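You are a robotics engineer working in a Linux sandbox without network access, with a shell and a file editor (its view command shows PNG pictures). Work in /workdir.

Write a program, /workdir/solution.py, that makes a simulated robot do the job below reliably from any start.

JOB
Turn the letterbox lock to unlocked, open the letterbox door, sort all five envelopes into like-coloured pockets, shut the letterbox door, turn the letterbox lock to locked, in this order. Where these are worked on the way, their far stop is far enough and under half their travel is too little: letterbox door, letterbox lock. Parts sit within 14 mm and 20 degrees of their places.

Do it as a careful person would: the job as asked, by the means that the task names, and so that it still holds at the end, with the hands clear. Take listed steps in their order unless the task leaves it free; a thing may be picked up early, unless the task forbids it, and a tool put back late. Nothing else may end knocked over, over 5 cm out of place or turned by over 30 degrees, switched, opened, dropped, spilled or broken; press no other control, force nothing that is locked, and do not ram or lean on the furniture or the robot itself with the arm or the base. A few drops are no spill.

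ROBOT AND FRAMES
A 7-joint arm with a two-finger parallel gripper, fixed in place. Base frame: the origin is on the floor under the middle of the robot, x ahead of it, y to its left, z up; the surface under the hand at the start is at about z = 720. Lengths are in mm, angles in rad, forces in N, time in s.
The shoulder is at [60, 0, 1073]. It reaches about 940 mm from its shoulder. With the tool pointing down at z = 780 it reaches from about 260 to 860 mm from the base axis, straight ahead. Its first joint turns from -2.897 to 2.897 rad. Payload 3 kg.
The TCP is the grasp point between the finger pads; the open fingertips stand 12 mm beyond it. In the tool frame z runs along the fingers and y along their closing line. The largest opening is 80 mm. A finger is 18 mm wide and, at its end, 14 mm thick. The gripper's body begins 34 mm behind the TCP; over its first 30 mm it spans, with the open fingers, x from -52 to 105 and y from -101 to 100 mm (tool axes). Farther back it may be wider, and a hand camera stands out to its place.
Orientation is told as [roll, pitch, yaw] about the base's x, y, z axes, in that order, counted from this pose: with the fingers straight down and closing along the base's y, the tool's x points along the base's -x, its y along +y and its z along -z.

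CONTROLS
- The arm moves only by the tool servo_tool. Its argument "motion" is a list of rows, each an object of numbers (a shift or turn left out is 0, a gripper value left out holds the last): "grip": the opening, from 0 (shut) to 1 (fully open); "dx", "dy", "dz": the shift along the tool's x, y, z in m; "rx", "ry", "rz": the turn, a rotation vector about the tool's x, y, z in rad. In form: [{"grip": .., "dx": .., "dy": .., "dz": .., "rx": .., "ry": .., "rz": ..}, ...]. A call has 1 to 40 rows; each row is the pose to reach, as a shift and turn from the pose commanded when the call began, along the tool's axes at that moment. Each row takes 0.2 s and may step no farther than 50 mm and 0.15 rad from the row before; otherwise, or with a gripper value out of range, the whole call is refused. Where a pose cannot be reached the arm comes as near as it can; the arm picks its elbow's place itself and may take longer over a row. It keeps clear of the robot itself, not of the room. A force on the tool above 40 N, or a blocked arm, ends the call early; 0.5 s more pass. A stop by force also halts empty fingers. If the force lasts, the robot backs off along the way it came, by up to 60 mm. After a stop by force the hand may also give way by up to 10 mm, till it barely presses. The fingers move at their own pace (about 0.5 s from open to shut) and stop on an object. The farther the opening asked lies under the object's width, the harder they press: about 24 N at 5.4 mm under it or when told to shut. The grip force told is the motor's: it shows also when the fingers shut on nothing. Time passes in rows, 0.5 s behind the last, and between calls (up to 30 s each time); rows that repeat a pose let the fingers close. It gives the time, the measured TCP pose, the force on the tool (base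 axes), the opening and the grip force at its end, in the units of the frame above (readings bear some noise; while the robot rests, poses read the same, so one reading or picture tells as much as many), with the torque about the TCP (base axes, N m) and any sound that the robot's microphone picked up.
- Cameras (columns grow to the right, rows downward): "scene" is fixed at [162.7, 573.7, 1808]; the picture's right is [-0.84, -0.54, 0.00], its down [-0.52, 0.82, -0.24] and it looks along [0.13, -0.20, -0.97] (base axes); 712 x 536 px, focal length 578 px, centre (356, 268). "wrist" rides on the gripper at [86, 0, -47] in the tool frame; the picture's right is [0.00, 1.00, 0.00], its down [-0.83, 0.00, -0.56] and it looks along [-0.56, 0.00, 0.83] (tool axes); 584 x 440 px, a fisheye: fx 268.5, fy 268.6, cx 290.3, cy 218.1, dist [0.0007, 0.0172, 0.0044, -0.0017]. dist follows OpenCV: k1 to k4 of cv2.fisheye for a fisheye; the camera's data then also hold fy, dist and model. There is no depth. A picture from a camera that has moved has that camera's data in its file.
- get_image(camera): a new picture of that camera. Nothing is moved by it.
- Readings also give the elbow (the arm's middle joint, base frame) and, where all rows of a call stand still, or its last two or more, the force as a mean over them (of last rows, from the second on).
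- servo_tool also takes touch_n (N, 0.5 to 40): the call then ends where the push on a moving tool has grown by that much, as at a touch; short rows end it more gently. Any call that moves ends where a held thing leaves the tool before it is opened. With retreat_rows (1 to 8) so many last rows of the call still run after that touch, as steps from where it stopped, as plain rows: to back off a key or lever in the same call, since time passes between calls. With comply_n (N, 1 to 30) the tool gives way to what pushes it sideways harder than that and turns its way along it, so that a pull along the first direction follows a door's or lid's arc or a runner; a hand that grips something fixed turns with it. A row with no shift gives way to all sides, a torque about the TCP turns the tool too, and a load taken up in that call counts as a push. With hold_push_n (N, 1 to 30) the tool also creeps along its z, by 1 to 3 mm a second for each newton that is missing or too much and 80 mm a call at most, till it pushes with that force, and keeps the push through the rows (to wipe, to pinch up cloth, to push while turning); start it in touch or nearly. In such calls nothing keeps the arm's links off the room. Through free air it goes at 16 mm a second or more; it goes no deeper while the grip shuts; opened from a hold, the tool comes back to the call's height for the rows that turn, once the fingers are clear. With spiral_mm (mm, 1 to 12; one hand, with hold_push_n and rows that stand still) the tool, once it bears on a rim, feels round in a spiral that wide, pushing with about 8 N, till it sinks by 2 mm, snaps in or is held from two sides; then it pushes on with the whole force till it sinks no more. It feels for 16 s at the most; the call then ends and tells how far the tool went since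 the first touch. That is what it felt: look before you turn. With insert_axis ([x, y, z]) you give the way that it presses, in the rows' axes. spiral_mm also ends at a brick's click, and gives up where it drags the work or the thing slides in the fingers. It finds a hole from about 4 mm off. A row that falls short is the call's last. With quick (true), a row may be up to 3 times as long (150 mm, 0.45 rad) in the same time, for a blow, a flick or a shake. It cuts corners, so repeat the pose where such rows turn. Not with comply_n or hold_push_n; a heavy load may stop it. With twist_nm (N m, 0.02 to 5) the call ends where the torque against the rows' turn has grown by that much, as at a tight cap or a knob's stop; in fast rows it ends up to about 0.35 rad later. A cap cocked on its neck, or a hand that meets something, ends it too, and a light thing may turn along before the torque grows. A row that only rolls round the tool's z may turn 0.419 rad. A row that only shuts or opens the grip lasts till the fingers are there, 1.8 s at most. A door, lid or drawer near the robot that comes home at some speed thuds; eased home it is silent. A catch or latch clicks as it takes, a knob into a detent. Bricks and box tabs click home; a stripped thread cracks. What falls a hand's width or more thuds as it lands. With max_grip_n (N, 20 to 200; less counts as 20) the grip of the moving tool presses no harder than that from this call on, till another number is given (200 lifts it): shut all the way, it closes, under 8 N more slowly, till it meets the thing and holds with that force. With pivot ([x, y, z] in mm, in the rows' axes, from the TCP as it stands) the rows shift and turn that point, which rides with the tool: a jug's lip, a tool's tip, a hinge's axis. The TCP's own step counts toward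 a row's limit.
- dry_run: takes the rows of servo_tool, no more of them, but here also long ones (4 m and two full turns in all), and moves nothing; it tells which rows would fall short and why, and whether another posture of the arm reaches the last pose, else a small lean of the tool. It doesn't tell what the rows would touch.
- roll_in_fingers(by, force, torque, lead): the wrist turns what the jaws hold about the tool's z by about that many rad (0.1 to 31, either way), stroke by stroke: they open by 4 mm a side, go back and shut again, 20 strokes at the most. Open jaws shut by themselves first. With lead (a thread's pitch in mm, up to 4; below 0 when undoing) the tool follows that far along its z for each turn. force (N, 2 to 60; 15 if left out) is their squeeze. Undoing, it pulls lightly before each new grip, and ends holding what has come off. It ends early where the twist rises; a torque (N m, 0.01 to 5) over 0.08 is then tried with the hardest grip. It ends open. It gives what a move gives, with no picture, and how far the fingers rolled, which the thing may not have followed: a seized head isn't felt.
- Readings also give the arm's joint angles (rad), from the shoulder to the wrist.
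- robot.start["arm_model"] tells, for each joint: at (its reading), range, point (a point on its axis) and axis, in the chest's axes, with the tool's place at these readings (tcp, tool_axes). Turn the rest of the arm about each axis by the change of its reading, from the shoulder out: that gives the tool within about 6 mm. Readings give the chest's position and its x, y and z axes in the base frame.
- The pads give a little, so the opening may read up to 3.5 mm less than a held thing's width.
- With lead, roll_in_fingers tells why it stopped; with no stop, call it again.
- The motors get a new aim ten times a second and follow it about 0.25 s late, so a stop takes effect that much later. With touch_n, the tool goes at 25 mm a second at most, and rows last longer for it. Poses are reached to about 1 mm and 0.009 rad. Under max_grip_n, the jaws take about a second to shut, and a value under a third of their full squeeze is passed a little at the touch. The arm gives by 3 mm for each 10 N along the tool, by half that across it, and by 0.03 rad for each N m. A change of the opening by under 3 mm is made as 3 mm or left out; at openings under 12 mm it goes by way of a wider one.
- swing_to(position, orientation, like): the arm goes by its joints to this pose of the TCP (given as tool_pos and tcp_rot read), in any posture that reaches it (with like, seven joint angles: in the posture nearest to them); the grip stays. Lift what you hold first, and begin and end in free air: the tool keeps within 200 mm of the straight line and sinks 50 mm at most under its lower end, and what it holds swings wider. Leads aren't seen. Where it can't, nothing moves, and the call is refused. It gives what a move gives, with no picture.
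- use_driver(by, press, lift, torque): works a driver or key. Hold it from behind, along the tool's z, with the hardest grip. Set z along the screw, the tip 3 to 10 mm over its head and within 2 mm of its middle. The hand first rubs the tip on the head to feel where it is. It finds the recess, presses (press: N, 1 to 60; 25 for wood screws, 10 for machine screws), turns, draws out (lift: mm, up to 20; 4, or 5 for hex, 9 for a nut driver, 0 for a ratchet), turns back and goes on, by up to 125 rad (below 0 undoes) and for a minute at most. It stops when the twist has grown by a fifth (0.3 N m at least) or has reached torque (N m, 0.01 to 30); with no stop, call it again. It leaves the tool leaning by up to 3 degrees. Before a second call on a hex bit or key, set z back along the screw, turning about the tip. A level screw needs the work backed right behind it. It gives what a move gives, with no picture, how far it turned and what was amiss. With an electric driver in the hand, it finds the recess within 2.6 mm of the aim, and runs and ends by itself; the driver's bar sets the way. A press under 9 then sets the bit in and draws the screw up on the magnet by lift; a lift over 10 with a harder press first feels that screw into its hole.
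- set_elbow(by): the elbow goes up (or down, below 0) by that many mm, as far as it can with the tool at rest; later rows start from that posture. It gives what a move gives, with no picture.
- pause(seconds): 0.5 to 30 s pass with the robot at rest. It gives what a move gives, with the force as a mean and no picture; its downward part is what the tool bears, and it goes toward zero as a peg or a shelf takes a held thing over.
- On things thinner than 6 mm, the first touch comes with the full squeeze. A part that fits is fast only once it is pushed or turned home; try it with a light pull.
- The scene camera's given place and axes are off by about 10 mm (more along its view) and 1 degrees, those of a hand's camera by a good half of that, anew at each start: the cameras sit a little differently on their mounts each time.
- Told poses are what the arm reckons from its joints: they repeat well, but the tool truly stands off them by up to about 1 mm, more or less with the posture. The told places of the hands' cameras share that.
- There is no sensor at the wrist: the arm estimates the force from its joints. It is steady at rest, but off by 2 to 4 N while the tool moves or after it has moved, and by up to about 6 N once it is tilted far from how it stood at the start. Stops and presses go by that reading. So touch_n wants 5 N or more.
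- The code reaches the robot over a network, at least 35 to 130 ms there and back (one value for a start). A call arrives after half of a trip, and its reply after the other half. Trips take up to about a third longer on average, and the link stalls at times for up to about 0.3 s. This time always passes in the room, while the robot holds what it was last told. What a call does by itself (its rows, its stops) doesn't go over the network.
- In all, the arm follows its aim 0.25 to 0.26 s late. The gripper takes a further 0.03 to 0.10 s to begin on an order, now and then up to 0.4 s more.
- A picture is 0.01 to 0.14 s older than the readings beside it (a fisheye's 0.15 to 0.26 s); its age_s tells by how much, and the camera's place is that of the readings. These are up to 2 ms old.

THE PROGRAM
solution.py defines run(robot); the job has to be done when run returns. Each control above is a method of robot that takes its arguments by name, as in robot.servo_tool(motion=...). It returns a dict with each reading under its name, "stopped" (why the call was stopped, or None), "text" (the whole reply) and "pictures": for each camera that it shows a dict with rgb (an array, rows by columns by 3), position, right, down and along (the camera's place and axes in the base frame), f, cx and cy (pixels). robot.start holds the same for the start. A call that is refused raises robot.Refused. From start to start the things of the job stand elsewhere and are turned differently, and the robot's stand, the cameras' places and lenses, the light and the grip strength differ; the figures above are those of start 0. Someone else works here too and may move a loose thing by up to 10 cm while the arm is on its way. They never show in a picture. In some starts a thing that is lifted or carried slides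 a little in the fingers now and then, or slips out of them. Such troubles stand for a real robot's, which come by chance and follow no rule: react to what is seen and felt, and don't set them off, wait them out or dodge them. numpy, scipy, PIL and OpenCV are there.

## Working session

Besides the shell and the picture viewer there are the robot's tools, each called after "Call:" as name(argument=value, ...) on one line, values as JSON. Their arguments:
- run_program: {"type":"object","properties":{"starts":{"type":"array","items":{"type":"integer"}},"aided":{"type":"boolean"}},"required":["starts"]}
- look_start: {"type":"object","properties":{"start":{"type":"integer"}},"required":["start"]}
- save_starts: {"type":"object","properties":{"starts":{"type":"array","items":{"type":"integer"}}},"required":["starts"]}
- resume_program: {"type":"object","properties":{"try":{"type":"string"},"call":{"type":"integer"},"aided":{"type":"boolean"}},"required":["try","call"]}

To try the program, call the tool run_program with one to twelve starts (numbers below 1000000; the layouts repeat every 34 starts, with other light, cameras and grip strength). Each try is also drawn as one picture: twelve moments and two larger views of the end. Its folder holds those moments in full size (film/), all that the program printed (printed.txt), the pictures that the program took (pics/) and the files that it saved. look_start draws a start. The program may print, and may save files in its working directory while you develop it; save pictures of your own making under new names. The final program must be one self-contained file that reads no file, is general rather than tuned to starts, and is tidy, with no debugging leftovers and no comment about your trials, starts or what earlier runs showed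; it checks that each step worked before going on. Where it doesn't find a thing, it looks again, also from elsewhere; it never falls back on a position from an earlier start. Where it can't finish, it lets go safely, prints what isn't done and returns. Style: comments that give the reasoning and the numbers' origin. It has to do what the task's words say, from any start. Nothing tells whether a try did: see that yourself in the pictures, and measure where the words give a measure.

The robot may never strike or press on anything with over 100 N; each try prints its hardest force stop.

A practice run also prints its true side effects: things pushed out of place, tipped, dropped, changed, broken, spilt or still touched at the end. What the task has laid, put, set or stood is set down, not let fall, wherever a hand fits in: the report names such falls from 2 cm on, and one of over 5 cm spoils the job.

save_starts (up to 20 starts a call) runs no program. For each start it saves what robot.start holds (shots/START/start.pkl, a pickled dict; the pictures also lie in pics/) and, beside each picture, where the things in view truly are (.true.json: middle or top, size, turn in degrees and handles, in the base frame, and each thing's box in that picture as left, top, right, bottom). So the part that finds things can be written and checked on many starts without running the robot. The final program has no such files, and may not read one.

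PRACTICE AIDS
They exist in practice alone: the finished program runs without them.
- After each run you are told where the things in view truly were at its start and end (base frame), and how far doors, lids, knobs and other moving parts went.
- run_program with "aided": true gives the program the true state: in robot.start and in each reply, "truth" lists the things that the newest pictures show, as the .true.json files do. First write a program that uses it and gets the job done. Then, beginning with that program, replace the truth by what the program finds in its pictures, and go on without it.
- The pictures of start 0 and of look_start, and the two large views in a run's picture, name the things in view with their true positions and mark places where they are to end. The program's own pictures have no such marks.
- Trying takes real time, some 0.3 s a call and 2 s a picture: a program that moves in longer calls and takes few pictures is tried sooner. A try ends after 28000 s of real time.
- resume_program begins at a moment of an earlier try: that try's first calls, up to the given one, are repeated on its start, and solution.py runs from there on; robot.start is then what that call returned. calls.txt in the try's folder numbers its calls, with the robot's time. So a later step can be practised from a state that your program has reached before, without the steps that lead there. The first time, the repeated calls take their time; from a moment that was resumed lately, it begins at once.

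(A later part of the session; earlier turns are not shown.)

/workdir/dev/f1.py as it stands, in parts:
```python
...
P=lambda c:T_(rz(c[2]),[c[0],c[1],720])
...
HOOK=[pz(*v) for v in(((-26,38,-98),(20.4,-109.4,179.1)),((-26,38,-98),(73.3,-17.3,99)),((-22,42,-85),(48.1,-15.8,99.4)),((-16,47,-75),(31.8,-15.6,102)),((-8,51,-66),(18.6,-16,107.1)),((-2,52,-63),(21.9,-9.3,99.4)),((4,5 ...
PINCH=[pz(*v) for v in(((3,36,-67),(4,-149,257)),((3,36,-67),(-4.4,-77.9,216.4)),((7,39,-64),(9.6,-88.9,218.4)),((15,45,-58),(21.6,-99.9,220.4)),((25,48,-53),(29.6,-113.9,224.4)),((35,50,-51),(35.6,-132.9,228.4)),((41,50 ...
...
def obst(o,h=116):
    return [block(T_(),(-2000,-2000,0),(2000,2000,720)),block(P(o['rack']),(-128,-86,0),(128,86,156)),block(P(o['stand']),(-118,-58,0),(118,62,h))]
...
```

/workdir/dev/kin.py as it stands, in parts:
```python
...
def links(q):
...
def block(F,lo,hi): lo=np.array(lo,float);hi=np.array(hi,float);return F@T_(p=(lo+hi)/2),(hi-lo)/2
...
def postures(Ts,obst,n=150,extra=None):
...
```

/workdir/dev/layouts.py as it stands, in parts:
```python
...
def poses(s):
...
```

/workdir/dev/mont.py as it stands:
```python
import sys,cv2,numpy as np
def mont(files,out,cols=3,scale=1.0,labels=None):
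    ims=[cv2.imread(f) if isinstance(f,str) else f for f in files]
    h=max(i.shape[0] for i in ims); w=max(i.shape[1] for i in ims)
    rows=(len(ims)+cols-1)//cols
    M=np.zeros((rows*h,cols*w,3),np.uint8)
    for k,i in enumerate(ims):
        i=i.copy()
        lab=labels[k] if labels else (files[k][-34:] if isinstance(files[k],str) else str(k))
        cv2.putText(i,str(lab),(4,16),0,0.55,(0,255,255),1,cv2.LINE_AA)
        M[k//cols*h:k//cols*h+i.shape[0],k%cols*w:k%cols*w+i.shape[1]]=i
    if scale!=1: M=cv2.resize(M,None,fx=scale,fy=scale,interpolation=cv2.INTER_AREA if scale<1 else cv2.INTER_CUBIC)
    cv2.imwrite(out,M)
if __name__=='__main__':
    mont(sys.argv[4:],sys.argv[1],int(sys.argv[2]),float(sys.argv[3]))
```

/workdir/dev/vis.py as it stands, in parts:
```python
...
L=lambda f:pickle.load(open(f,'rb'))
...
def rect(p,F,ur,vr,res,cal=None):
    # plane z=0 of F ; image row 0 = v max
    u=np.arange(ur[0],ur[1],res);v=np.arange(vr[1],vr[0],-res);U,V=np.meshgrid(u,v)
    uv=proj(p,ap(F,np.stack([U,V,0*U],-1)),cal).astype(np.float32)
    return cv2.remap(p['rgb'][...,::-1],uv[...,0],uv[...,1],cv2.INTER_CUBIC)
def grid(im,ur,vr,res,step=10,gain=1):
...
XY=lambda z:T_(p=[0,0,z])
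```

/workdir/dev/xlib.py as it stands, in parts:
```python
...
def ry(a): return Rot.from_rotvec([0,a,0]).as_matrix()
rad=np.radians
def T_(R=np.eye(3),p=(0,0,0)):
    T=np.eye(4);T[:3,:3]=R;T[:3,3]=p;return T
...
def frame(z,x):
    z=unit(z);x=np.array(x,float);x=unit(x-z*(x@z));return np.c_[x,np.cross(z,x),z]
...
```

Call:
run_program(starts=[32], aided=true)

```text
start 32: the program ran to its end; ended at 569 s after 599 calls; force stops 0; side effects: none; picture: runs/020_start32/film.png
truly, at the start (base frame, mm): letterbox door middle [677.0, 274.0, 858.0], turned to 0.0 degrees (shut 0.0, open 112.0); sorting rack middle [697.0, -77.0, 776.0], turned 162.0 degrees; brown envelope middle [721.0, 246.0, 832.0], turned 156.0 degrees; red envelope middle [437.0, -80.0, 781.0], turned -66.0 degrees; purple envelope middle [379.0, -106.0, 781.0], turned -66.0 degrees; orange envelope middle [466.0, -67.0, 781.0], turned -66.0 degrees; teal envelope middle [408.0, -93.0, 781.0], turned -66.0 degrees; black key middle [645.0, 224.0, 863.0], turned -24.0 degrees; letterbox middle [717.0, 256.0, 866.0], turned -114.0 degrees
truly, at the end (base frame, mm): letterbox door middle [677.0, 274.0, 858.0], turned to 0.0 degrees (shut 0.0, open 112.0); sorting rack middle [697.0, -77.0, 776.0], turned 162.0 degrees; red envelope middle [437.0, -80.0, 781.0], turned -66.0 degrees; purple envelope middle [379.0, -106.0, 781.0], turned -66.0 degrees; orange envelope middle [466.0, -67.0, 781.0], turned -66.0 degrees; teal envelope middle [408.0, -93.0, 781.0], turned -66.0 degrees
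truly, parts that move: letterbox door turns from 0 (shut) to 112 (open) degrees: 0 at the start, 0 to 0 on the way, 0 at the end
0 [0.03 0.04 0.04 0.04 0.03 0.03 0.03 0.03 0.02 0.02 0.02] [2.413 0.009] 1.5
   joint error 0.06799999999999995
0 [0.07 0.06 0.06 0.07 0.07 0.07 0.08] [1.22  0.006] 1.6
   joint error 0.07099999999999995
12 [0.07 0.06 0.06 0.06 0.05 0.06 0.06 0.06 0.06 0.07 0.07] [2.047 0.008] 1.0
12 [0.01 0.02 0.01 0.02 0.03 0.04 0.04] [1.539 0.008] 1.1
   joint error 0.05800000000000005
7 [0.06 0.06 0.05 0.05 0.06 0.06 0.06 0.06 0.05 0.05 0.05] [1.599 0.01 ] 0.9
7 [0.02 0.08 0.09 0.11 0.19 0.24 0.17] [1.284 0.008] 0.9
   joint error 0.06300000000000006
28 [0.06 0.05 0.05 0.05 0.05 0.06 0.05 0.05 0.05 0.06 0.05] [1.264 0.01 ] 1.6
28 [0.03 0.05 0.06 0.08 0.13 0.13 0.11] [1.454 0.009] 0.9
   joint error 0.06099999999999994
8 [0.06 0.06 0.05 0.06 0.06 0.05 0.11 0.11 0.12 0.13 0.14] [1.663 0.006] 1.0
   joint error 0.05400000000000005
8 [0.05 0.07 0.09 0.13 0.14 0.17 0.19] [1.042 0.007] 1.6
3 [0.04 0.04 0.03 0.04 0.03 0.04 0.03 0.03 0.03 0.03 0.03] [1.349 0.007] 1.6
   joint error 0.08799999999999997
   joint error 0.08699999999999997
3 [0.09 0.14 0.17 0.21 0.21 0.21 0.27] [1.155 0.008] 1.1
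15 [0.05 0.05 0.04 0.03 0.04 0.05 0.03 0.03 0.03 0.03 0.03] [2.099 0.007] 1.6
   joint error 0.07399999999999995
   joint error 0.08699999999999997
15 [0.09 0.18 0.22 0.25 0.24 0.25 0.32] [1.331 0.012] 1.0
10 [0.03 0.03 0.02 0.02 0.02 0.03 0.01 0.01 0.01 0.02 0.01] [1.417 0.008] 1.6
10 [0.02 0.02 0.02 0.01 0.01 0.01 0.  ] [1.379 0.011] 1.0
14 [0.03 0.03 0.02 0.03 0.03 0.07 0.13 0.14 0.17 0.18 0.16] [1.887 0.009] 1.7
   joint error 0.0600000000000003
   joint error 0.07139999999999996
   joint error 0.09299999999999997
14 [0.09 0.19 0.21 0.19 0.18 0.22 0.26] [1.331 0.009] 1.5
   joint error 0.06433333333333335
   joint error 0.06100000000000008
11 [0.03 0.02 0.03 0.02 0.03 0.03 0.   0.   0.01 0.01 0.02] [1.385 0.008] 1.6
   joint error 0.06999999999999995
11 [0.07 0.05 0.08 0.06 0.06 0.09 0.04] [1.888 0.011] 1.5
   joint error 0.050000000000000044
4 [0.05 0.06 0.05 0.05 0.06 0.05 0.05 0.05 0.06 0.06 0.06] [0.987 0.008] 1.0
4 [0.01 0.02 0.02 0.03 0.03 0.03 0.04] [0.943 0.008] 1.0
```

```bash
cd /workdir/dev; cat > k2.py <<'E'
exec(open('/workdir/dev/vis.py').read());exec(open('/workdir/dev/kin.py').read())
log=L('/workdir/runs/020_start32/log.pkl')
for s,Ts,Q,qs,er,tt in log[:2]+log[12:13]:
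    F=links(np.array(qs))[:,8];Ts=np.array(Ts)
    print(s);print(np.c_[np.diff(Ts[:,:3,3],axis=0),(F[:,:3,3]-Ts[:,:3,3])[1:],np.array(er)*[1,1000],tt].round(1))
E
python k2.py
```

```text
0
[[ 15.3   9.  -13.4  -0.5   0.3   0.3   1.2   7.1   1.5]
 [ 15.3   9.  -13.4  -1.1   0.9   0.5   1.3   7.1   0.9]
 [ 15.3   9.  -13.4  -0.5   1.    0.7   1.5   7.1   0.8]
 [ 15.3   9.  -13.3  -0.9   1.5   0.5   1.9   5.8   0.8]
 [ 15.3   9.  -13.4  -0.6   1.9   1.    1.5   5.8   0.8]
 [ 15.3   9.  -13.4  -2.3   0.3   0.4   1.6   7.1   0.8]
 [ -7.1   4.6   0.1  -1.7   1.2   1.1   1.4   5.2   0.8]
 [ -7.1   4.6   0.1  -2.3   0.5   0.6   1.6   3.2   0.9]
 [ -7.1   4.6   0.1  -1.7   1.    0.7   2.4   9.    0.8]
 [ -7.    4.1   1.3  -0.2   1.8   1.8   2.    7.    0.8]
 [ -7.    4.1   1.3  -1.4   1.1   0.1   2.3   6.1   0.8]
 [ -5.8   3.1   2.5  -1.1   0.6  -0.2   1.2   6.1   0.9]
 [ -5.8   3.1   2.6  -2.1   0.8   0.7   2.2   4.5   0.8]
 [  6.2   4.2  -7.7  -1.2   0.8   0.9   2.1   7.    0.9]
 [ -6.6   3.    0.3  -1.7   1.    1.3   2.2   6.8   0.9]
 [ -6.2  -9.7   2.2  -0.8   1.3   1.6   2.1   6.    0.9]
 [ -6.2  -9.7   2.2  -1.2   1.2   0.9   2.3   8.9   0.9]
 [ -5.7  -9.6  -0.4  -0.5   0.9   1.1   1.8   5.    1. ]
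 [ -5.7  -9.6  -0.4  -1.3   1.    1.3   1.8   8.6   0.8]
 [ -6.6  -1.2   0.2  -2.3   0.4   1.3   2.1   6.5   0.8]
 [ -6.6  -1.2   0.2  -0.1   0.6   1.1   1.7   5.7   0.9]
 [ -7.1  -1.2   0.3  -1.3   0.8   1.3   1.9   5.2   0.8]
 [ -7.1  -1.2   0.3  -0.5   0.4   1.1   1.4   6.1   0.8]
 [ -3.4  -3.7  -0.2  -1.1   0.7   1.4   1.7   5.4   0.8]
 [ -3.4  -3.7  -0.2  -2.1   0.5   1.1   1.4   4.4   0.9]
 [ -1.4  -6.8  -2.7  -1.2   0.9   1.1   2.    6.5   0.8]
 [  3.3 -17.5   9.9  -1.4   0.3   0.8   1.6   8.3   0.8]
 [  3.3 -17.5   9.9  -0.8   0.4   0.8   1.4   5.5   0.8]
 [  1.4 -18.8  13.7  -0.2   1.2   0.6   1.8   4.9   0.9]
 [  1.4 -18.8  13.7  -0.5   0.9   0.6   1.8   4.9   0.8]
 [  1.4 -18.8  13.7  -0.7   0.8   0.5   1.4   5.7   0.8]]
0
[[  7.   16.5 -10.1  -0.7  -0.5   0.3   0.3   3.3   0.8]
 [  7.   16.5 -10.1   0.2   0.2  -0.    0.3   4.2   0.8]
 [  7.   16.5 -10.2   0.   -0.2   0.3   0.2   3.3   0.8]
 [  7.   16.5 -10.1  -0.3   0.2   0.9   1.1   3.3   0.8]
 [  6.7 -16.5   2.   -0.1  -0.2   0.6   0.6   3.6   1. ]
 [  2.5  -7.7   1.   -0.5  -0.2   0.6   0.6   4.    1. ]
 [  2.5  -7.7   1.   -1.   -0.6   0.1   0.3   5.1   1. ]
 [  0.   -8.1   2.   -0.8  -0.6  -0.4   0.6   3.3   0.9]
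 [  0.   -8.1   2.    0.7   0.2   0.6   1.    6.    1.6]
 [ -2.1  -9.7   2.    0.5  -0.4   0.6   1.2   3.6   0.8]
 [ -2.1  -9.7   2.    0.5  -0.6  -0.5   0.5   3.3   0.8]
 [ -6.2 -10.9   0.   -0.3  -0.3   0.6   0.6   3.5   1. ]
 [ -6.2 -10.9   0.    0.9  -0.3  -0.5   1.    4.5   1. ]
 [ -9.  -17.9  -0.4  -0.9  -0.7  -0.4   0.6   3.6   1.5]
 [ -9.  -17.9  -0.4  -0.2   0.1   0.5   0.3   5.    0.9]
 [ -9.  -17.9  -0.4   0.3  -0.1  -0.3   0.7   3.4   0.8]
 [ -9.  -17.9  -0.4  -0.6  -0.2   0.1   0.3   3.5   0.8]
 [ -9.  -17.9  -0.4  -0.3   0.1   0.6   0.6   6.2   0.9]]
15
[[  6.   16.7 -13.4  -0.    0.    0.1   0.2   2.5   0.9]
 [  6.   16.7 -13.4   0.5   0.4  -0.4   0.6   3.5   1. ]
 [  6.   16.7 -13.4  -0.7   0.9   0.8   1.6   3.5   1.6]
 [  6.   16.7 -13.3  -0.7   0.7   0.8   1.2   3.4   0.8]
 [  6.   16.7 -13.4   0.3   1.    0.9   1.    4.2   0.8]
 [  6.   16.7 -13.4  -1.3   0.6   0.1   1.6   2.5   1. ]
 [ -8.4  -1.    0.1   0.3   1.4   0.8   1.4   4.3   0.8]
 [ -8.4  -1.    0.1  -0.2   1.4   2.3   1.9   3.    0.8]
 [ -8.4  -1.    0.1  -1.5   0.9   1.2   1.5   6.4   0.9]
 [ -8.   -1.3   1.3  -1.    1.    1.6   1.5   3.2   0.9]
 [ -8.   -1.3   1.3   0.1   1.    1.4   1.9   5.1   1. ]
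 [ -6.5  -1.4   2.5  -0.    0.1   1.    1.1   1.5   0.8]
 [ -6.5  -1.4   2.6   0.6   1.    1.2   2.1   4.3   0.8]
 [  2.1   7.2  -7.7  -0.6   1.2   2.1   1.7   0.5   0.9]
 [ -7.   -1.9   0.3   0.    0.3   1.9   1.9   5.1   0.8]
 [  1.4 -11.5   2.2  -1.2   0.2   1.2   1.8   4.1   0.9]
 [  1.4 -11.5   2.2  -1.2   0.2   1.3   1.9   1.6   1. ]
 [  1.8 -11.   -0.4  -0.2   0.3   1.5   1.8   2.6   0.8]
 [  1.8 -11.   -0.4  -1.7   0.5   1.8   1.9   6.    0.8]
 [ -4.4  -5.2   0.2  -0.7   0.2  -0.1   0.5   5.2   1.6]
 [ -4.4  -5.2   0.2  -1.5  -0.3   1.9   1.5   3.3   0.9]
 [ -4.7  -5.5   0.3  -2.1  -0.7   0.1   1.4   2.5   0.8]
 [ -4.7  -5.5   0.3  -0.9  -0.2   0.5   0.7   4.7   0.8]
 [ -0.2  -5.   -0.2  -0.7  -0.    0.4   1.1   6.6   0.8]
 [ -0.2  -5.   -0.2  -0.2  -0.2   0.5   0.7   4.2   0.8]
 [  3.2  -6.1  -2.7  -0.7  -0.    0.7   1.3   6.6   0.8]
 [ 13.8 -11.3   9.9  -1.5  -0.1   0.7   1.6   6.4   0.9]
 [ 13.8 -11.3   9.9  -1.4  -0.1   0.6   1.6   3.1   0.8]
 [ 13.2 -13.5  13.7  -1.1  -0.1   0.5   1.1   3.1   0.8]
 [ 13.2 -13.5  13.7  -1.3   0.4   1.    1.2   3.1   0.8]
 [ 13.2 -13.5  13.7  -1.8  -0.1   0.4   1.2   3.1   0.9]]
```

```bash
cd /workdir/dev
cat > f2.py <<'E'
exec(open('/workdir/dev/f1.py').read().rsplit("if __name__",1)[0])
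KEY=np.array([59,-66,143.])
def keyp(be,ph,back=0): 
    b=rad(be);return T_(ry(rad(ph))@frame((np.sin(b),np.cos(b),0),(1,0,0)),KEY)@T_(p=(0,0,-back))
def stroke(be,a,b): return [keyp(be,a,80),keyp(be,a,40)]+[keyp(be,p) for p in np.linspace(a,b,int(abs(b-a)/6)+2)]+[keyp(be,b,30)]
if __name__=='__main__':
  for s in range(int(sys.argv[1]),34,2):
    o=poses(s);B=P(o['box']);line=f'{s:2d} r{np.hypot(B[0,3]-60,B[1,3]):.0f} rel{np.degrees(o["box"][2]+np.pi/2-np.arctan2(B[1,3],B[0,3]-60)):4.0f} '
    for a,b in((0,103),(20,103),(40,103),(55,103),(78,115),(78,130),(78,145)):
        r=postures([B@T for T in stroke(45,a,b)],obst(o),200);r=[t for t in r if t[4][0][1]>-.3]
        line+=f'| g{r[0][1]:3.0f} m{r[0][2]:.2f} s{r[0][3]:.2f} {r[0][4][0][4]:4.1f}' if r else '|'+' '*22
    print(line,flush=True)
E
export OMP_NUM_THREADS=1; (python f2.py 0 > o1.txt & python f2.py 1 > o2.txt; wait); sort -n o1.txt o2.txt
```

```text
 0 r706 rel -40 | g 39 m0.23 s0.34 -0.3| g 49 m0.23 s0.39 -0.5| g 49 m0.23 s0.39 -0.4| g 49 m0.23 s0.36 -0.1| g 36 m0.17 s0.18  1.1| g 13 m0.12 s0.12  1.1|                      
 1 r767 rel -17 | g 39 m0.39 s0.38 -2.2| g 59 m0.43 s0.37 -2.1| g 65 m0.43 s0.37 -2.1| g 65 m0.42 s0.36 -2.0| g 82 m0.45 s0.18  1.7| g 62 m0.39 s0.20  1.7| g 40 m0.34 s0.17  2.5
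 2 r777 rel -32 | g 26 m0.25 s0.39 -2.2| g 26 m0.25 s0.32 -0.4| g 26 m0.25 s0.32 -0.2| g 26 m0.25 s0.32 -0.3| g  8 m0.29 s0.18  1.2| g-11 m0.23 s0.20  1.3|                      
 3 r684 rel  -3 | g -0 m0.43 s0.28 -2.3| g -0 m0.46 s0.30 -2.3| g -0 m0.47 s0.31 -2.2| g -0 m0.50 s0.30 -2.2| g-12 m0.42 s0.25 -2.2| g-26 m0.41 s0.25  2.5| g-44 m0.42 s0.29  2.2
 4 r779 rel -45 | g 39 m0.25 s0.18 -0.5| g 59 m0.46 s0.27 -0.4| g 71 m0.45 s0.34 -0.3| g 71 m0.45 s0.39 -0.1| g 46 m0.23 s0.34 -0.5| g 29 m0.14 s0.21  1.1|                      
 5 r748 rel -47 | g 39 m0.33 s0.23 -0.5| g 59 m0.44 s0.30 -0.4| g 85 m0.44 s0.36 -0.3| g 94 m0.44 s0.40 -0.1| g 94 m0.22 s0.38 -0.2| g 94 m0.17 s0.20  1.0|                      
 6 r786 rel -51 |                      | g 57 m0.36 s0.15 -0.4| g 57 m0.55 s0.28 -0.3| g 57 m0.43 s0.35 -0.4| g 45 m0.35 s0.39 -0.3| g 40 m0.10 s0.21  1.0|                      
 7 r641 rel -30 | g 39 m0.19 s0.50 -2.0| g 46 m0.05 s0.49 -2.3| g 46 m0.20 s0.50 -1.9| g 46 m0.12 s0.50 -2.1| g 33 m0.20 s0.18  2.2| g 19 m0.08 s0.20  2.3|                      
 8 r610 rel  -6 | g 39 m0.37 s0.36 -2.3| g 47 m0.43 s0.33 -2.1| g 46 m0.40 s0.34 -2.2| g 46 m0.38 s0.34 -2.2| g 22 m0.39 s0.31 -2.3| g 39 m0.14 s0.29  2.7| g 12 m0.14 s0.29  2.7
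 9 r741 rel   3 | g 39 m0.39 s0.13 -2.4| g 34 m0.38 s0.18 -2.4| g 34 m0.45 s0.19 -2.3| g 56 m0.38 s0.24  2.3| g 54 m0.63 s0.26  2.2| g 38 m0.55 s0.20  2.3| g 12 m0.59 s0.30  2.2
10 r658 rel   7 | g  6 m0.24 s0.20 -2.5| g  6 m0.36 s0.22 -2.4| g  6 m0.33 s0.19 -2.4| g  6 m0.38 s0.19 -2.4| g -8 m0.43 s0.26  2.4| g-24 m0.48 s0.33  2.3| g-33 m0.41 s0.24  2.5
11 r657 rel   7 | g 37 m0.15 s0.20 -2.6| g 24 m0.33 s0.20 -2.4| g 28 m0.35 s0.19 -2.4| g 37 m0.36 s0.20 -2.4| g 23 m0.43 s0.27  2.4| g  1 m0.39 s0.24  2.5| g-18 m0.41 s0.25  2.4
12 r680 rel -25 | g 39 m0.29 s0.48 -2.1| g 57 m0.18 s0.50 -2.1| g 57 m0.22 s0.45 -1.9| g 57 m0.24 s0.46 -2.0| g 45 m0.24 s0.25  1.7| g 35 m0.16 s0.27  1.7| g 20 m0.18 s0.22  2.4
13 r675 rel -23 | g 39 m0.27 s0.45 -2.1| g 58 m0.18 s0.43 -1.9| g 58 m0.24 s0.44 -1.9| g 58 m0.29 s0.45 -2.0| g 46 m0.23 s0.25  1.8| g 31 m0.18 s0.27  1.8| g 12 m0.23 s0.23  2.5
14 r722 rel  15 | g 19 m0.22 s0.19 -2.5| g 30 m0.05 s0.21 -2.5| g 33 m0.18 s0.23 -2.6| g 33 m0.34 s0.33  2.5| g 25 m0.64 s0.31  2.1| g  2 m0.64 s0.30  2.1| g-15 m0.65 s0.20  2.2
15 r661 rel   0 | g 39 m0.41 s0.25 -2.3| g 43 m0.45 s0.26 -2.3| g 47 m0.44 s0.25 -2.2| g 41 m0.48 s0.26 -2.3| g 32 m0.42 s0.29  2.4| g 19 m0.31 s0.37  2.3| g 15 m0.44 s0.30  2.3
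16 r756 rel  -8 | g 22 m0.35 s0.22 -2.2| g 22 m0.48 s0.25 -2.1| g 22 m0.54 s0.27 -2.1| g 22 m0.44 s0.24 -2.0| g 19 m0.46 s0.21 -2.1| g 19 m0.63 s0.18  2.1| g 19 m0.34 s0.30  2.1
17 r774 rel -39 | g 39 m0.34 s0.29 -0.6| g 59 m0.34 s0.34 -0.4| g 85 m0.34 s0.36 -0.3| g 94 m0.34 s0.36 -0.2| g 94 m0.23 s0.19  1.1| g 94 m0.22 s0.17  1.1|                      
18 r691 rel  10 | g-22 m0.27 s0.19 -2.5| g-22 m0.07 s0.25 -2.7| g-22 m0.35 s0.16 -2.4| g-22 m0.32 s0.22 -2.5| g-22 m0.55 s0.29  2.3| g-22 m0.55 s0.28  2.3| g-22 m0.52 s0.23  2.3
19 r799 rel -34 | g 39 m0.31 s0.30 -0.6| g 59 m0.31 s0.27 -0.7| g 75 m0.31 s0.29 -0.0| g 75 m0.31 s0.32 -0.2| g 72 m0.37 s0.11  1.0| g 72 m0.13 s0.26  1.3|                      
20 r741 rel -32 | g 39 m0.22 s0.44 -2.2| g 59 m0.16 s0.30 -0.7| g 72 m0.22 s0.50 -2.0| g 72 m0.17 s0.26  0.2| g 69 m0.15 s0.27  1.4| g 65 m0.16 s0.25  1.4|                      
21 r707 rel  -0 | g  8 m0.36 s0.24 -2.4| g  8 m0.46 s0.23 -2.3| g  8 m0.50 s0.22 -2.2| g  8 m0.52 s0.24 -2.2| g -9 m0.41 s0.35  2.2| g-21 m0.51 s0.25  2.3| g-21 m0.50 s0.24  2.4
22 r740 rel   6 | g 21 m0.32 s0.15 -2.3| g 21 m0.30 s0.17 -2.5| g 21 m0.38 s0.17 -2.4| g 21 m0.37 s0.25  2.5| g 13 m0.58 s0.20  2.3| g -4 m0.62 s0.29  2.2| g-20 m0.63 s0.28  2.2
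23 r789 rel -19 | g 39 m0.39 s0.36 -2.2| g 48 m0.38 s0.36 -2.1| g 47 m0.42 s0.38 -2.0| g 53 m0.27 s0.32 -1.9| g 51 m0.38 s0.22  1.6| g 38 m0.37 s0.22  1.6| g 11 m0.25 s0.24  1.7
24 r739 rel -26 | g 39 m0.31 s0.47 -2.1| g 59 m0.27 s0.49 -2.1| g 85 m0.28 s0.46 -2.0| g 83 m0.27 s0.49 -2.1| g 94 m0.27 s0.23  1.5| g 94 m0.23 s0.21  1.5| g 76 m0.19 s0.21  2.5
25 r740 rel   5 | g-14 m0.42 s0.13 -2.3| g-14 m0.32 s0.19 -2.4| g-14 m0.42 s0.18 -2.3| g-14 m0.40 s0.24  2.5| g-22 m0.59 s0.31  2.2| g-40 m0.62 s0.29  2.2| g-49 m0.61 s0.22  2.2
26 r784 rel -44 | g 39 m0.31 s0.20 -0.6| g 59 m0.44 s0.28 -0.5| g 85 m0.44 s0.35 -0.3| g 94 m0.44 s0.38 -0.1| g 94 m0.21 s0.33 -0.0| g 94 m0.22 s0.16  1.0|                      
27 r770 rel -43 | g 39 m0.35 s0.24 -0.6| g 59 m0.41 s0.30 -0.5| g 85 m0.41 s0.36 -0.3| g 94 m0.41 s0.38 -0.1| g 94 m0.18 s0.34 -0.1| g 94 m0.24 s0.15  1.0|                      
28 r644 rel -13 | g 39 m0.19 s0.35 -2.0| g 40 m0.43 s0.39 -2.1| g 40 m0.33 s0.41 -2.1| g 40 m0.33 s0.27  2.5| g 26 m0.35 s0.24  2.2| g  8 m0.28 s0.26  2.1| g-13 m0.41 s0.25  2.3
29 r752 rel -46 | g 25 m0.37 s0.25 -0.6| g 25 m0.42 s0.31 -0.5| g 25 m0.42 s0.37 -0.2| g 25 m0.42 s0.34  0.0| g  6 m0.20 s0.37 -0.2| g-16 m0.22 s0.17  1.0|                      
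30 r748 rel -21 | g 39 m0.35 s0.41 -2.1| g 59 m0.34 s0.40 -2.0| g 85 m0.38 s0.42 -2.0| g 94 m0.21 s0.36 -1.9| g 94 m0.45 s0.17  1.6| g 94 m0.29 s0.19  2.5| g 77 m0.28 s0.17  2.3
31 r782 rel  12 | g 37 m0.08 s0.19 -2.7| g 37 m0.20 s0.19 -2.6| g 37 m0.34 s0.19 -2.5| g 37 m0.45 s0.24  2.4| g 22 m0.78 s0.24  2.1| g  1 m0.67 s0.30  2.1| g-18 m0.80 s0.21  2.1
32 r705 rel -45 | g 39 m0.34 s0.33 -0.4| g 59 m0.34 s0.37 -0.3| g 85 m0.34 s0.40 -0.3| g 94 m0.34 s0.42 -0.3| g 94 m0.25 s0.18  1.1| g 94 m0.20 s0.18  1.1|                      
33 r687 rel -50 | g 39 m0.42 s0.31 -0.5| g 59 m0.42 s0.35 -0.1| g 85 m0.42 s0.40 -0.3| g 94 m0.44 s0.25  0.3| g 94 m0.25 s0.18  1.0| g 94 m0.16 s0.23  1.1|                      
```

```bash
cd /workdir/dev; cat > f3.py <<'E'
exec(open('/workdir/dev/f2.py').read().rsplit("if __name__",1)[0])
def obst(o,full):
    R=P(o['rack']);ob=[block(T_(),(-2000,-2000,0),(2000,2000,720)),block(P(o['stand']),(-118,-58,0),(118,58,36)),block(R,(-128,-86,0),(128,86,10))]
    for i in range(5):
        y=-54+32*i;ob.append(block(R,(-124,y-10,0),(124,y+10,72+10*i)))
        if full: ob.append(block(R,(-115,y-8,0),(115,y+17,116+10*max(i,1))))
    if not full: ob.append(block(P(o['stand']),(-112,-52,0),(112,57,116)))
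    return ob
if __name__=='__main__':
  for s in range(int(sys.argv[1]),34,2):
    o=poses(s);B=P(o['box']);line=f'{s:2d} r{np.hypot(B[0,3]-60,B[1,3]):.0f} rel{np.degrees(o["box"][2]+np.pi/2-np.arctan2(B[1,3],B[0,3]-60)):4.0f} '
    for full,a,b in((0,0,103),(1,90,-13)):
      for be in(25,35,45):
        r=postures([B@T for T in stroke(be,a,b)[1:]],obst(o,full),200);r=[t for t in r if t[4][0][1]>-.3]
        line+=f'| g{r[0][1]:3.0f} m{r[0][2]:.2f} s{r[0][3]:.2f} {r[0][4][0][4]:4.1f}' if r else '|'+' '*22
      line+='#'
    print(line,flush=True)
E
export OMP_NUM_THREADS=1; (python f3.py 0 > o1.txt & python f3.py 1 > o2.txt; wait); sort -n o1.txt o2.txt
```

```text
 0 r706 rel -40 | g 39 m0.12 s0.38 -0.3| g 39 m0.15 s0.35 -0.2| g 39 m0.23 s0.39 -0.5#| g 29 m0.17 s0.44  0.1| g 25 m0.37 s0.42 -0.3| g 21 m0.45 s0.34 -0.5#
 1 r767 rel -17 |                      | g 39 m0.24 s0.43 -2.5| g 39 m0.44 s0.37 -2.2#|                      | g 25 m0.32 s0.45 -2.5| g 21 m0.40 s0.37 -2.1#
 2 r777 rel -32 | g  9 m0.07 s0.36 -0.8| g 18 m0.19 s0.47 -2.4| g 27 m0.25 s0.32 -0.5#| g 29 m0.15 s0.31 -0.5| g 25 m0.25 s0.46 -2.5| g 21 m0.32 s0.32 -0.4#
 3 r684 rel  -3 |                      | g 37 m0.19 s0.37 -2.6| g 39 m0.45 s0.27 -2.3#|                      | g 25 m0.15 s0.39 -2.6| g 21 m0.40 s0.31 -2.3#
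 4 r779 rel -45 | g 39 m0.26 s0.39 -0.6| g 39 m0.26 s0.33 -0.6| g 39 m0.30 s0.23 -0.5#| g 29 m0.24 s0.38 -0.0| g 25 m0.27 s0.32 -0.1| g 21 m0.31 s0.22 -0.8#
 5 r748 rel -47 | g 39 m0.30 s0.40 -0.5| g 39 m0.36 s0.35 -0.5| g 39 m0.36 s0.28 -0.5#| g 29 m0.33 s0.40 -0.2| g 25 m0.35 s0.35 -0.4| g 21 m0.29 s0.27 -0.3#
 6 r786 rel -51 | g 39 m0.19 s0.34 -0.3| g 39 m0.26 s0.26 -0.6| g 39 m0.14 s0.06 -0.7#| g 29 m0.23 s0.34 -0.4| g 25 m0.24 s0.25 -0.2|                      #
 7 r641 rel -30 |                      | g 39 m0.06 s0.47 -2.4| g 39 m0.23 s0.51 -2.1#|                      | g 25 m0.15 s0.49 -2.5| g 21 m0.31 s0.51 -2.3#
 8 r610 rel  -6 |                      | g 23 m0.10 s0.40 -2.6| g 39 m0.38 s0.33 -2.3#|                      | g 25 m0.13 s0.42 -2.7| g 21 m0.44 s0.36 -2.4#
 9 r741 rel   3 |                      | g 33 m0.12 s0.29 -2.7| g 39 m0.39 s0.13 -2.4#|                      | g 25 m0.13 s0.30 -2.7| g 21 m0.33 s0.19 -2.2#
10 r658 rel   7 |                      |                      | g 14 m0.30 s0.23 -2.5#|                      |                      | g 21 m0.15 s0.24 -2.6#
11 r657 rel   7 |                      |                      | g 39 m0.29 s0.22 -2.5#|                      |                      | g 21 m0.15 s0.24 -2.6#
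12 r680 rel -25 |                      | g 39 m0.16 s0.50 -2.3| g 39 m0.24 s0.46 -2.1#|                      | g 25 m0.25 s0.52 -2.5| g 21 m0.36 s0.51 -2.3#
13 r675 rel -23 |                      | g 39 m0.16 s0.49 -2.3| g 39 m0.26 s0.45 -2.1#|                      | g 25 m0.26 s0.52 -2.6| g 21 m0.40 s0.51 -2.3#
14 r722 rel  15 |                      |                      | g 37 m0.16 s0.20 -2.6#|                      |                      | g 21 m0.16 s0.20 -2.6#
15 r661 rel   0 |                      | g 29 m0.10 s0.36 -2.7| g 39 m0.37 s0.26 -2.4#|                      |                      | g 21 m0.34 s0.27 -2.4#
16 r756 rel  -8 |                      | g 22 m0.26 s0.34 -2.5| g 31 m0.51 s0.27 -2.3#|                      | g 21 m0.28 s0.36 -2.5| g 21 m0.49 s0.29 -2.2#
17 r774 rel -39 | g 39 m0.12 s0.39 -0.3| g 39 m0.26 s0.36 -0.7| g 39 m0.34 s0.31 -0.6#| g 29 m0.15 s0.49 -2.7| g 25 m0.33 s0.33 -0.5| g 21 m0.39 s0.27 -0.7#
18 r691 rel  10 |                      |                      | g-19 m0.24 s0.17 -2.6#|                      |                      | g 21 m0.14 s0.20 -2.3#
19 r799 rel -34 | g 39 m0.15 s0.41 -0.5| g 39 m0.18 s0.38 -0.4| g 39 m0.31 s0.31 -0.6#| g 29 m0.27 s0.36 -0.4| g 25 m0.22 s0.37 -0.2| g 21 m0.40 s0.21 -0.9#
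20 r741 rel -32 |                      | g 39 m0.18 s0.51 -2.3| g 39 m0.25 s0.45 -2.2#| g 29 m0.17 s0.37 -0.3| g 25 m0.23 s0.30 -0.6| g 21 m0.32 s0.21 -0.9#
21 r707 rel  -0 |                      | g 20 m0.15 s0.33 -2.6| g 33 m0.34 s0.21 -2.3#|                      | g 13 m0.16 s0.34 -2.7| g 19 m0.37 s0.24 -2.3#
22 r740 rel   6 |                      |                      | g 39 m0.11 s0.23 -2.7#|                      |                      | g 21 m0.32 s0.16 -2.3#
23 r789 rel -19 |                      | g 26 m0.21 s0.42 -2.4| g 39 m0.31 s0.33 -2.1#|                      | g 25 m0.30 s0.49 -2.5| g 21 m0.48 s0.44 -2.2#
24 r739 rel -26 |                      | g 39 m0.17 s0.52 -2.4| g 39 m0.23 s0.49 -2.2#|                      | g 25 m0.18 s0.52 -2.6| g 21 m0.40 s0.48 -2.2#
25 r740 rel   5 |                      | g 37 m0.10 s0.29 -2.7| g 39 m0.24 s0.18 -2.6#|                      | g 25 m0.08 s0.29 -2.7| g 21 m0.34 s0.17 -2.2#
26 r784 rel -44 | g 39 m0.28 s0.39 -0.5| g 39 m0.33 s0.33 -0.5| g 39 m0.36 s0.24 -0.7#| g 29 m0.27 s0.38 -0.1| g 25 m0.29 s0.33 -0.6| g 21 m0.30 s0.23 -0.8#
27 r770 rel -43 | g 39 m0.29 s0.40 -0.5| g 39 m0.34 s0.35 -0.5| g 39 m0.39 s0.28 -0.7#| g 29 m0.31 s0.40 -0.3| g 25 m0.30 s0.35 -0.5| g 21 m0.26 s0.28 -2.3#
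28 r644 rel -13 |                      | g 39 m0.13 s0.43 -2.4| g 39 m0.34 s0.41 -2.3#|                      | g 25 m0.20 s0.45 -2.6| g 21 m0.48 s0.43 -2.3#
29 r752 rel -46 | g 13 m0.25 s0.41 -0.4| g 19 m0.17 s0.36 -0.2| g 26 m0.40 s0.29 -0.6#| g 29 m0.28 s0.40 -0.0| g 25 m0.33 s0.35 -0.2| g 21 m0.34 s0.28 -0.5#
30 r748 rel -21 |                      | g 39 m0.16 s0.48 -2.5| g 39 m0.32 s0.40 -2.2#|                      | g 25 m0.32 s0.49 -2.5| g 21 m0.19 s0.34 -2.1#
31 r782 rel  12 |                      |                      | g 39 m0.12 s0.17 -2.7#|                      |                      | g 21 m0.13 s0.15 -2.5#
32 r705 rel -45 | g 39 m0.32 s0.44 -0.5| g 39 m0.31 s0.40 -0.5| g 39 m0.34 s0.36 -0.4#| g 29 m0.14 s0.40 -0.4| g 25 m0.15 s0.46 -2.5| g 21 m0.41 s0.36 -0.4#
33 r687 rel -50 | g 39 m0.34 s0.43 -0.4| g 39 m0.39 s0.39 -0.5| g 39 m0.42 s0.34 -0.5#| g 29 m0.14 s0.43 -0.4| g 25 m0.14 s0.37 -0.6| g 21 m0.41 s0.34 -0.4#
```

```bash
cd /workdir/dev; cat t3.py; ls ../runs/006_start32/*.png ../runs/008_start32/*.png ../runs/007_start32/*.png; python mont.py m1.png 3 0.8 $(ls ../runs/008_start32/x_*wrist.png | head -9)
```

```text
exec(open('/workdir/dev/vis.py').read())
d='/workdir/runs/008_start32/'
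ps=[L(d+f'x_{i:02d}_wrist.pkl') for i in range(6)]
B=T_(rz(rad(-114)),[717,256,720])
sift=cv2.SIFT_create();fs=[]
ur,vr,res=(-75,75),(30,240),0.4
for p in ps:
    im=rect(p,B@XZ(-46),ur,vr,res);k,de=sift.detectAndCompute(cv2.cvtColor(im,cv2.COLOR_BGR2GRAY),None)
    xy=np.array([q.pt for q in k]);P=np.c_[ur[0]+xy[:,0]*res,np.full(len(xy),-46),vr[1]-xy[:,1]*res];fs.append((P,de,proj(p,ap(B,P))))
M=[]
for i in range(6):
    for j in range(i):
        for m,n in cv2.BFMatcher().knnMatch(fs[i][1],fs[j][1],2):
            a,b=fs[i][0][m.queryIdx],fs[j][0][m.trainIdx]
            if m.distance<0.7*n.distance and np.linalg.norm(a-b)<20 and np.linalg.norm(a[[0,2]]-[59,143])>22: M.append((i,j,*fs[i][2][m.queryIdx],*fs[j][2][m.trainIdx]))
M=np.array(M);print(len(M))
def hit(i,uv,v):
    o,dd=ray(ps[i],uv,v);Bi=np.linalg.inv(B@T_(rz(v[7])));o=ap(Bi,o);dd=dd@Bi[:3,:3].T;return o+dd*((v[6]-o[1])/dd[:,1])[:,None]
def res_(v):
    out=[]
    for i in range(6):
        for j in range(i):
            m=M[(M[:,0]==i)&(M[:,1]==j)]
            if len(m): out.append((hit(i,m[:,2:4],v)-hit(j,m[:,4:6],v))[:,[0,2]].ravel())
    return np.concatenate(out)
r=least_squares(res_,[0,0,0,0,0,0,-46,0],loss='soft_l1',f_scale=0.3,x_scale=[1,1,1,.005,.005,.005,1,.005]);v=r.x
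print(v[:3],np.degrees(v[3:6]),v[6],np.degrees(v[7]),np.median(np.abs(r.fun)),np.median(np.abs(res_(np.array([0,0,0,0,0,0,-46,0.])))))
print(np.sqrt(np.diag(np.linalg.inv(r.jac.T@r.jac)))*0.3)
np.save('/workdir/dev/cal32.npy',v)
Bc=B@T_(rz(v[7]))
a=[rg(ps[i],Bc@XZ(v[6]),(-120,120),(-10,300),0.33,v) for i in(0,3)]
h=[rg(p,p['T']@F,(-115,115),(-130,25),0.33) for p,F in((L(d+'x_15_scene.pkl'),YZ(0)),(L(d+'x_16_scene.pkl'),XZ(0)))]
cv2.imwrite('/workdir/dev/m1.png',np.hstack([*a,np.vstack(h)[:a[0].shape[0]]]))
../runs/006_start32/film.png
../runs/006_start32/x_00_wrist.png
../runs/006_start32/x_01_wrist.png
../runs/006_start32/x_02_wrist.png
../runs/006_start32/x_03_wrist.png
../runs/006_start32/x_04_wrist.png
../runs/006_start32/x_05_scene.png
../runs/006_start32/x_06_wrist.png
../runs/006_start32/x_07_wrist.png
../runs/006_start32/x_08_scene.png
../runs/007_start32/film.png
../runs/007_start32/x_00_wrist.png
../runs/007_start32/x_01_scene.png
../runs/007_start32/x_02_wrist.png
../runs/007_start32/x_03_wrist.png
../runs/007_start32/x_04_wrist.png
../runs/007_start32/x_05_scene.png
../runs/008_start32/film.png
../runs/008_start32/x_00_wrist.png
../runs/008_start32/x_01_wrist.png
../runs/008_start32/x_02_wrist.png
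../runs/008_start32/x_03_wrist.png
../runs/008_start32/x_04_wrist.png
../runs/008_start32/x_05_wrist.png
../runs/008_start32/x_06_wrist.png
../runs/008_start32/x_07_wrist.png
../runs/008_start32/x_08_wrist.png
../runs/008_start32/x_09_wrist.png
../runs/008_start32/x_10_wrist.png
../runs/008_start32/x_11_wrist.png
../runs/008_start32/x_12_wrist.png
../runs/008_start32/x_13_wrist.png
../runs/008_start32/x_14_wrist.png
../runs/008_start32/x_15_scene.png
../runs/008_start32/x_16_scene.png
../runs/008_start32/x_17_scene.png
../runs/008_start32/x_18_scene.png
../runs/008_start32/x_19_scene.png
../runs/008_start32/x_20_scene.png
../runs/008_start32/x_21_scene.png
../runs/008_start32/x_22_scene.png
../runs/008_start32/x_23_scene.png
../runs/008_start32/x_24_scene.png
../runs/008_start32/x_25_scene.png
```

View /workdir/dev/m1.png

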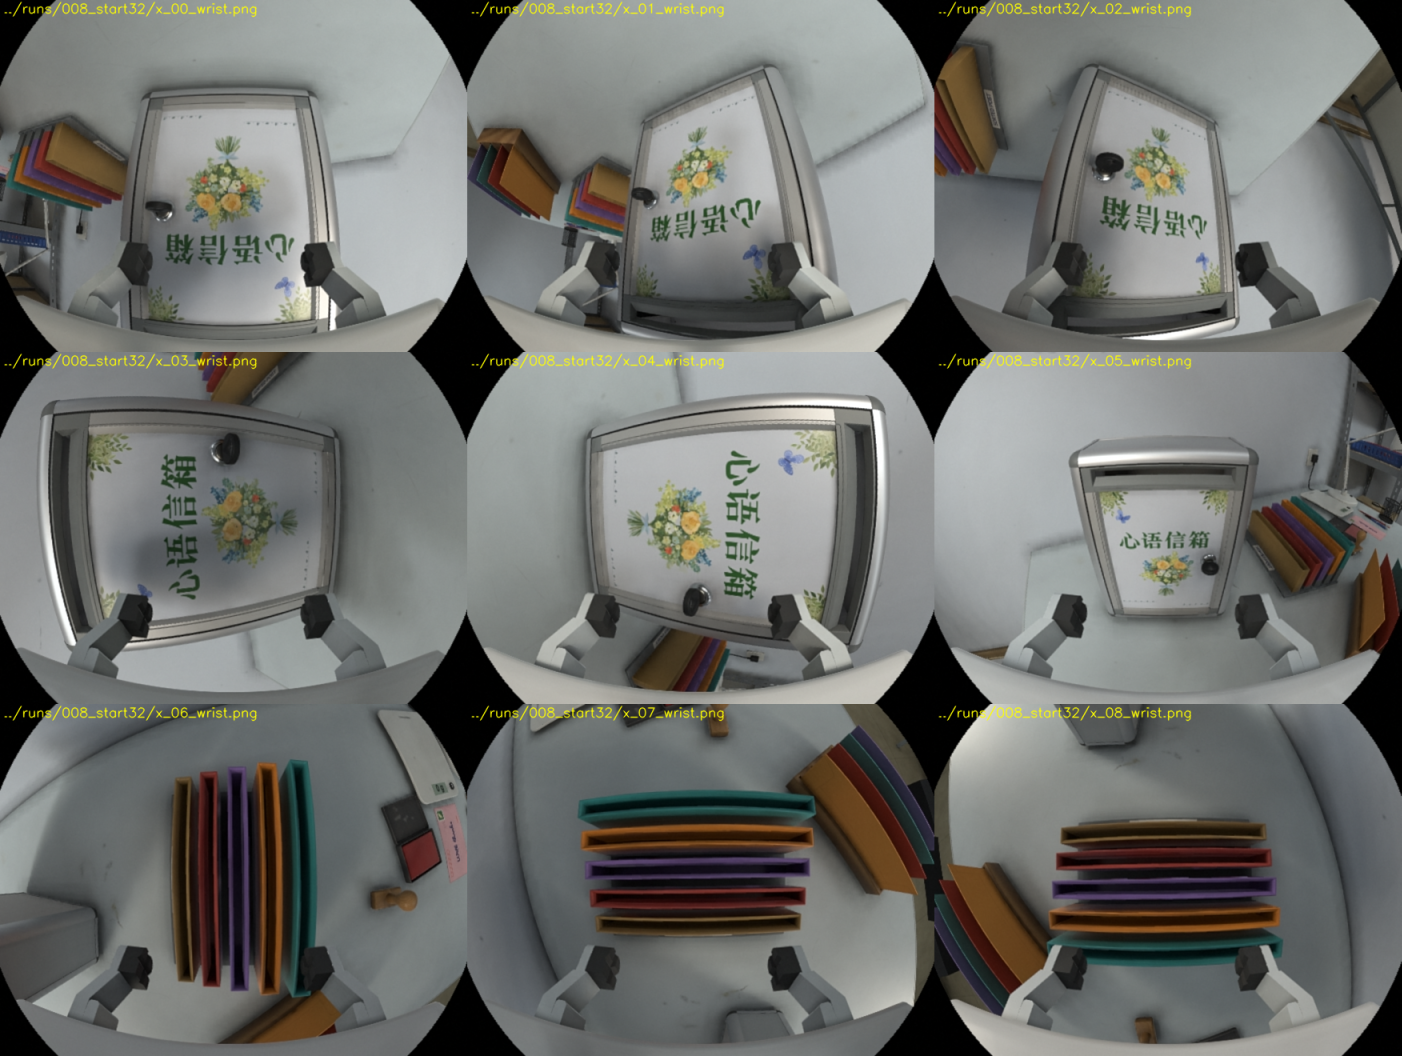

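```bash
cd /workdir/dev; python mont.py m1.png 4 0.62 $(for s in 1 3 5 8 10 14 18 19 25 31 33 34; do echo ../shots/$s/pics/000_scene.png; done)
```

```text
(no output)
```

View /workdir/dev/m1.png

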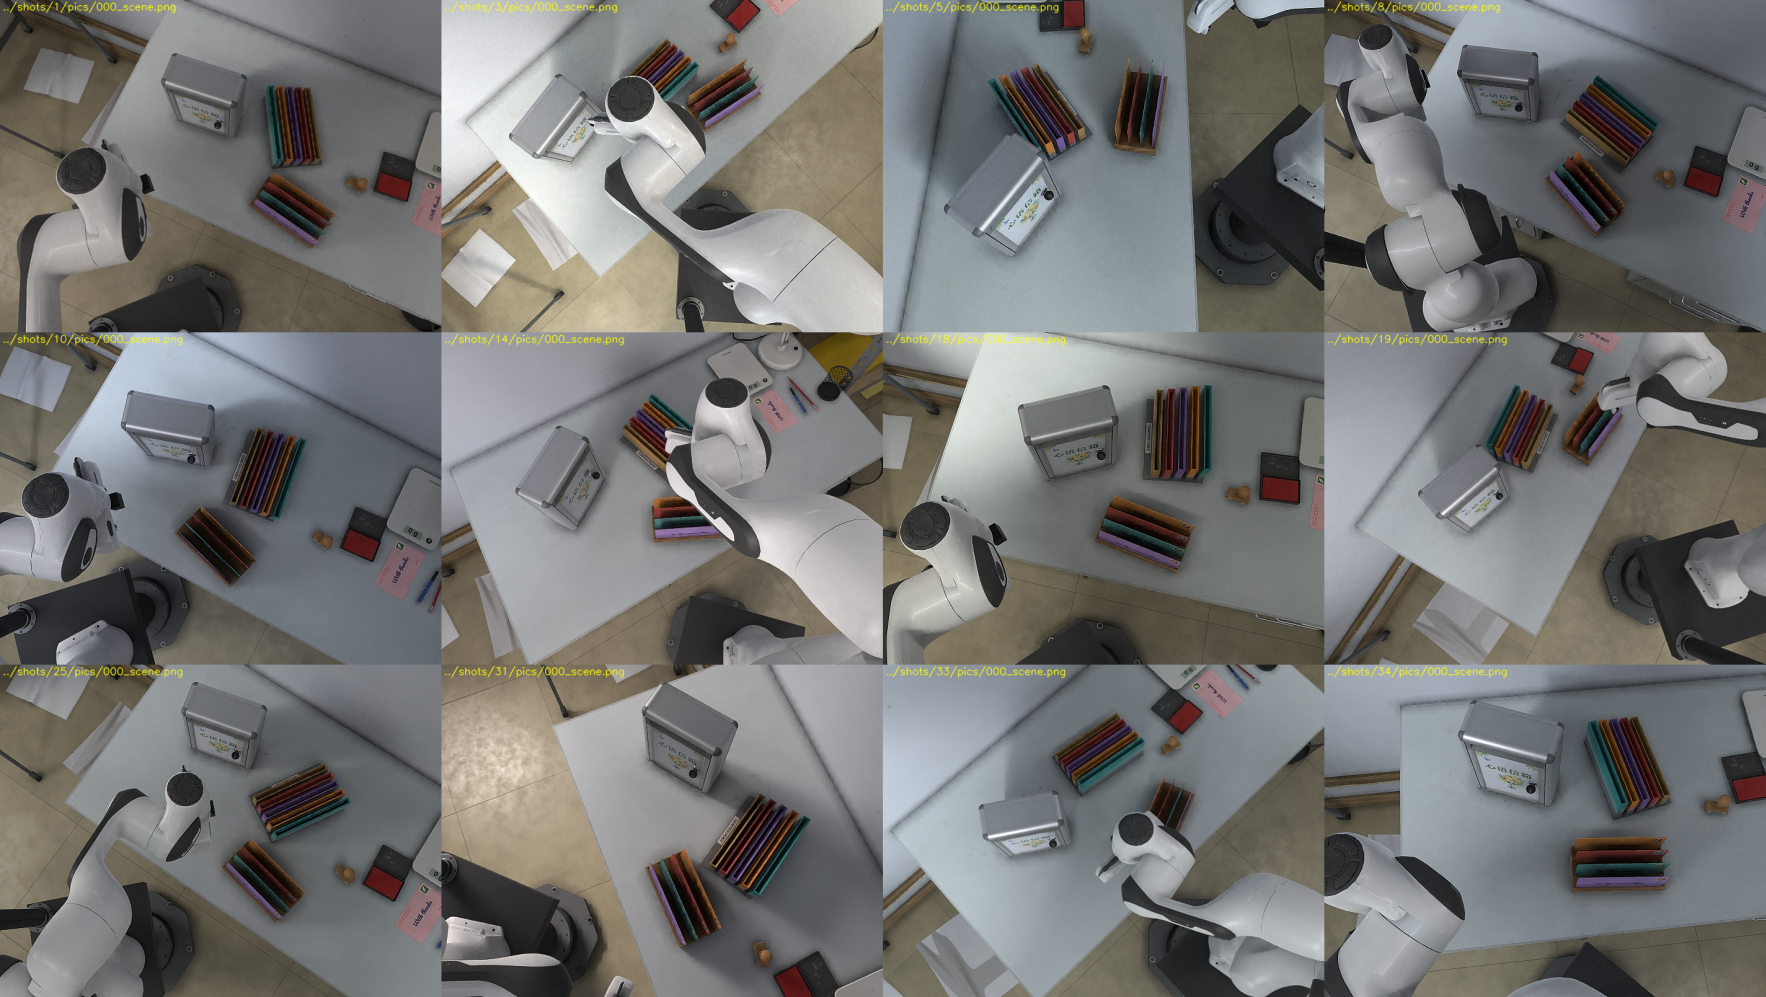

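```bash
cd /workdir/dev; cat > t10.py <<'E'
exec(open('/workdir/dev/vis.py').read())
ims=[]
for s in(0,8,14,19,31,33):
    p=L(f'../shots/{s}/start.pkl')['pictures']['scene'];ur,vr,res=(-400,1200),(-600,1100),2.8
    im=rect(p,XY(720),ur,vr,res);im=grid(im,ur,vr,res,100,1.2);cv2.putText(im,str(s),(30,30),0,1,(0,255,255),2);ims.append(im)
cv2.imwrite('m1.png',np.vstack([np.hstack(ims[:3]),np.hstack(ims[3:])]))
E
python t10.py
```

```text
(no output)
```

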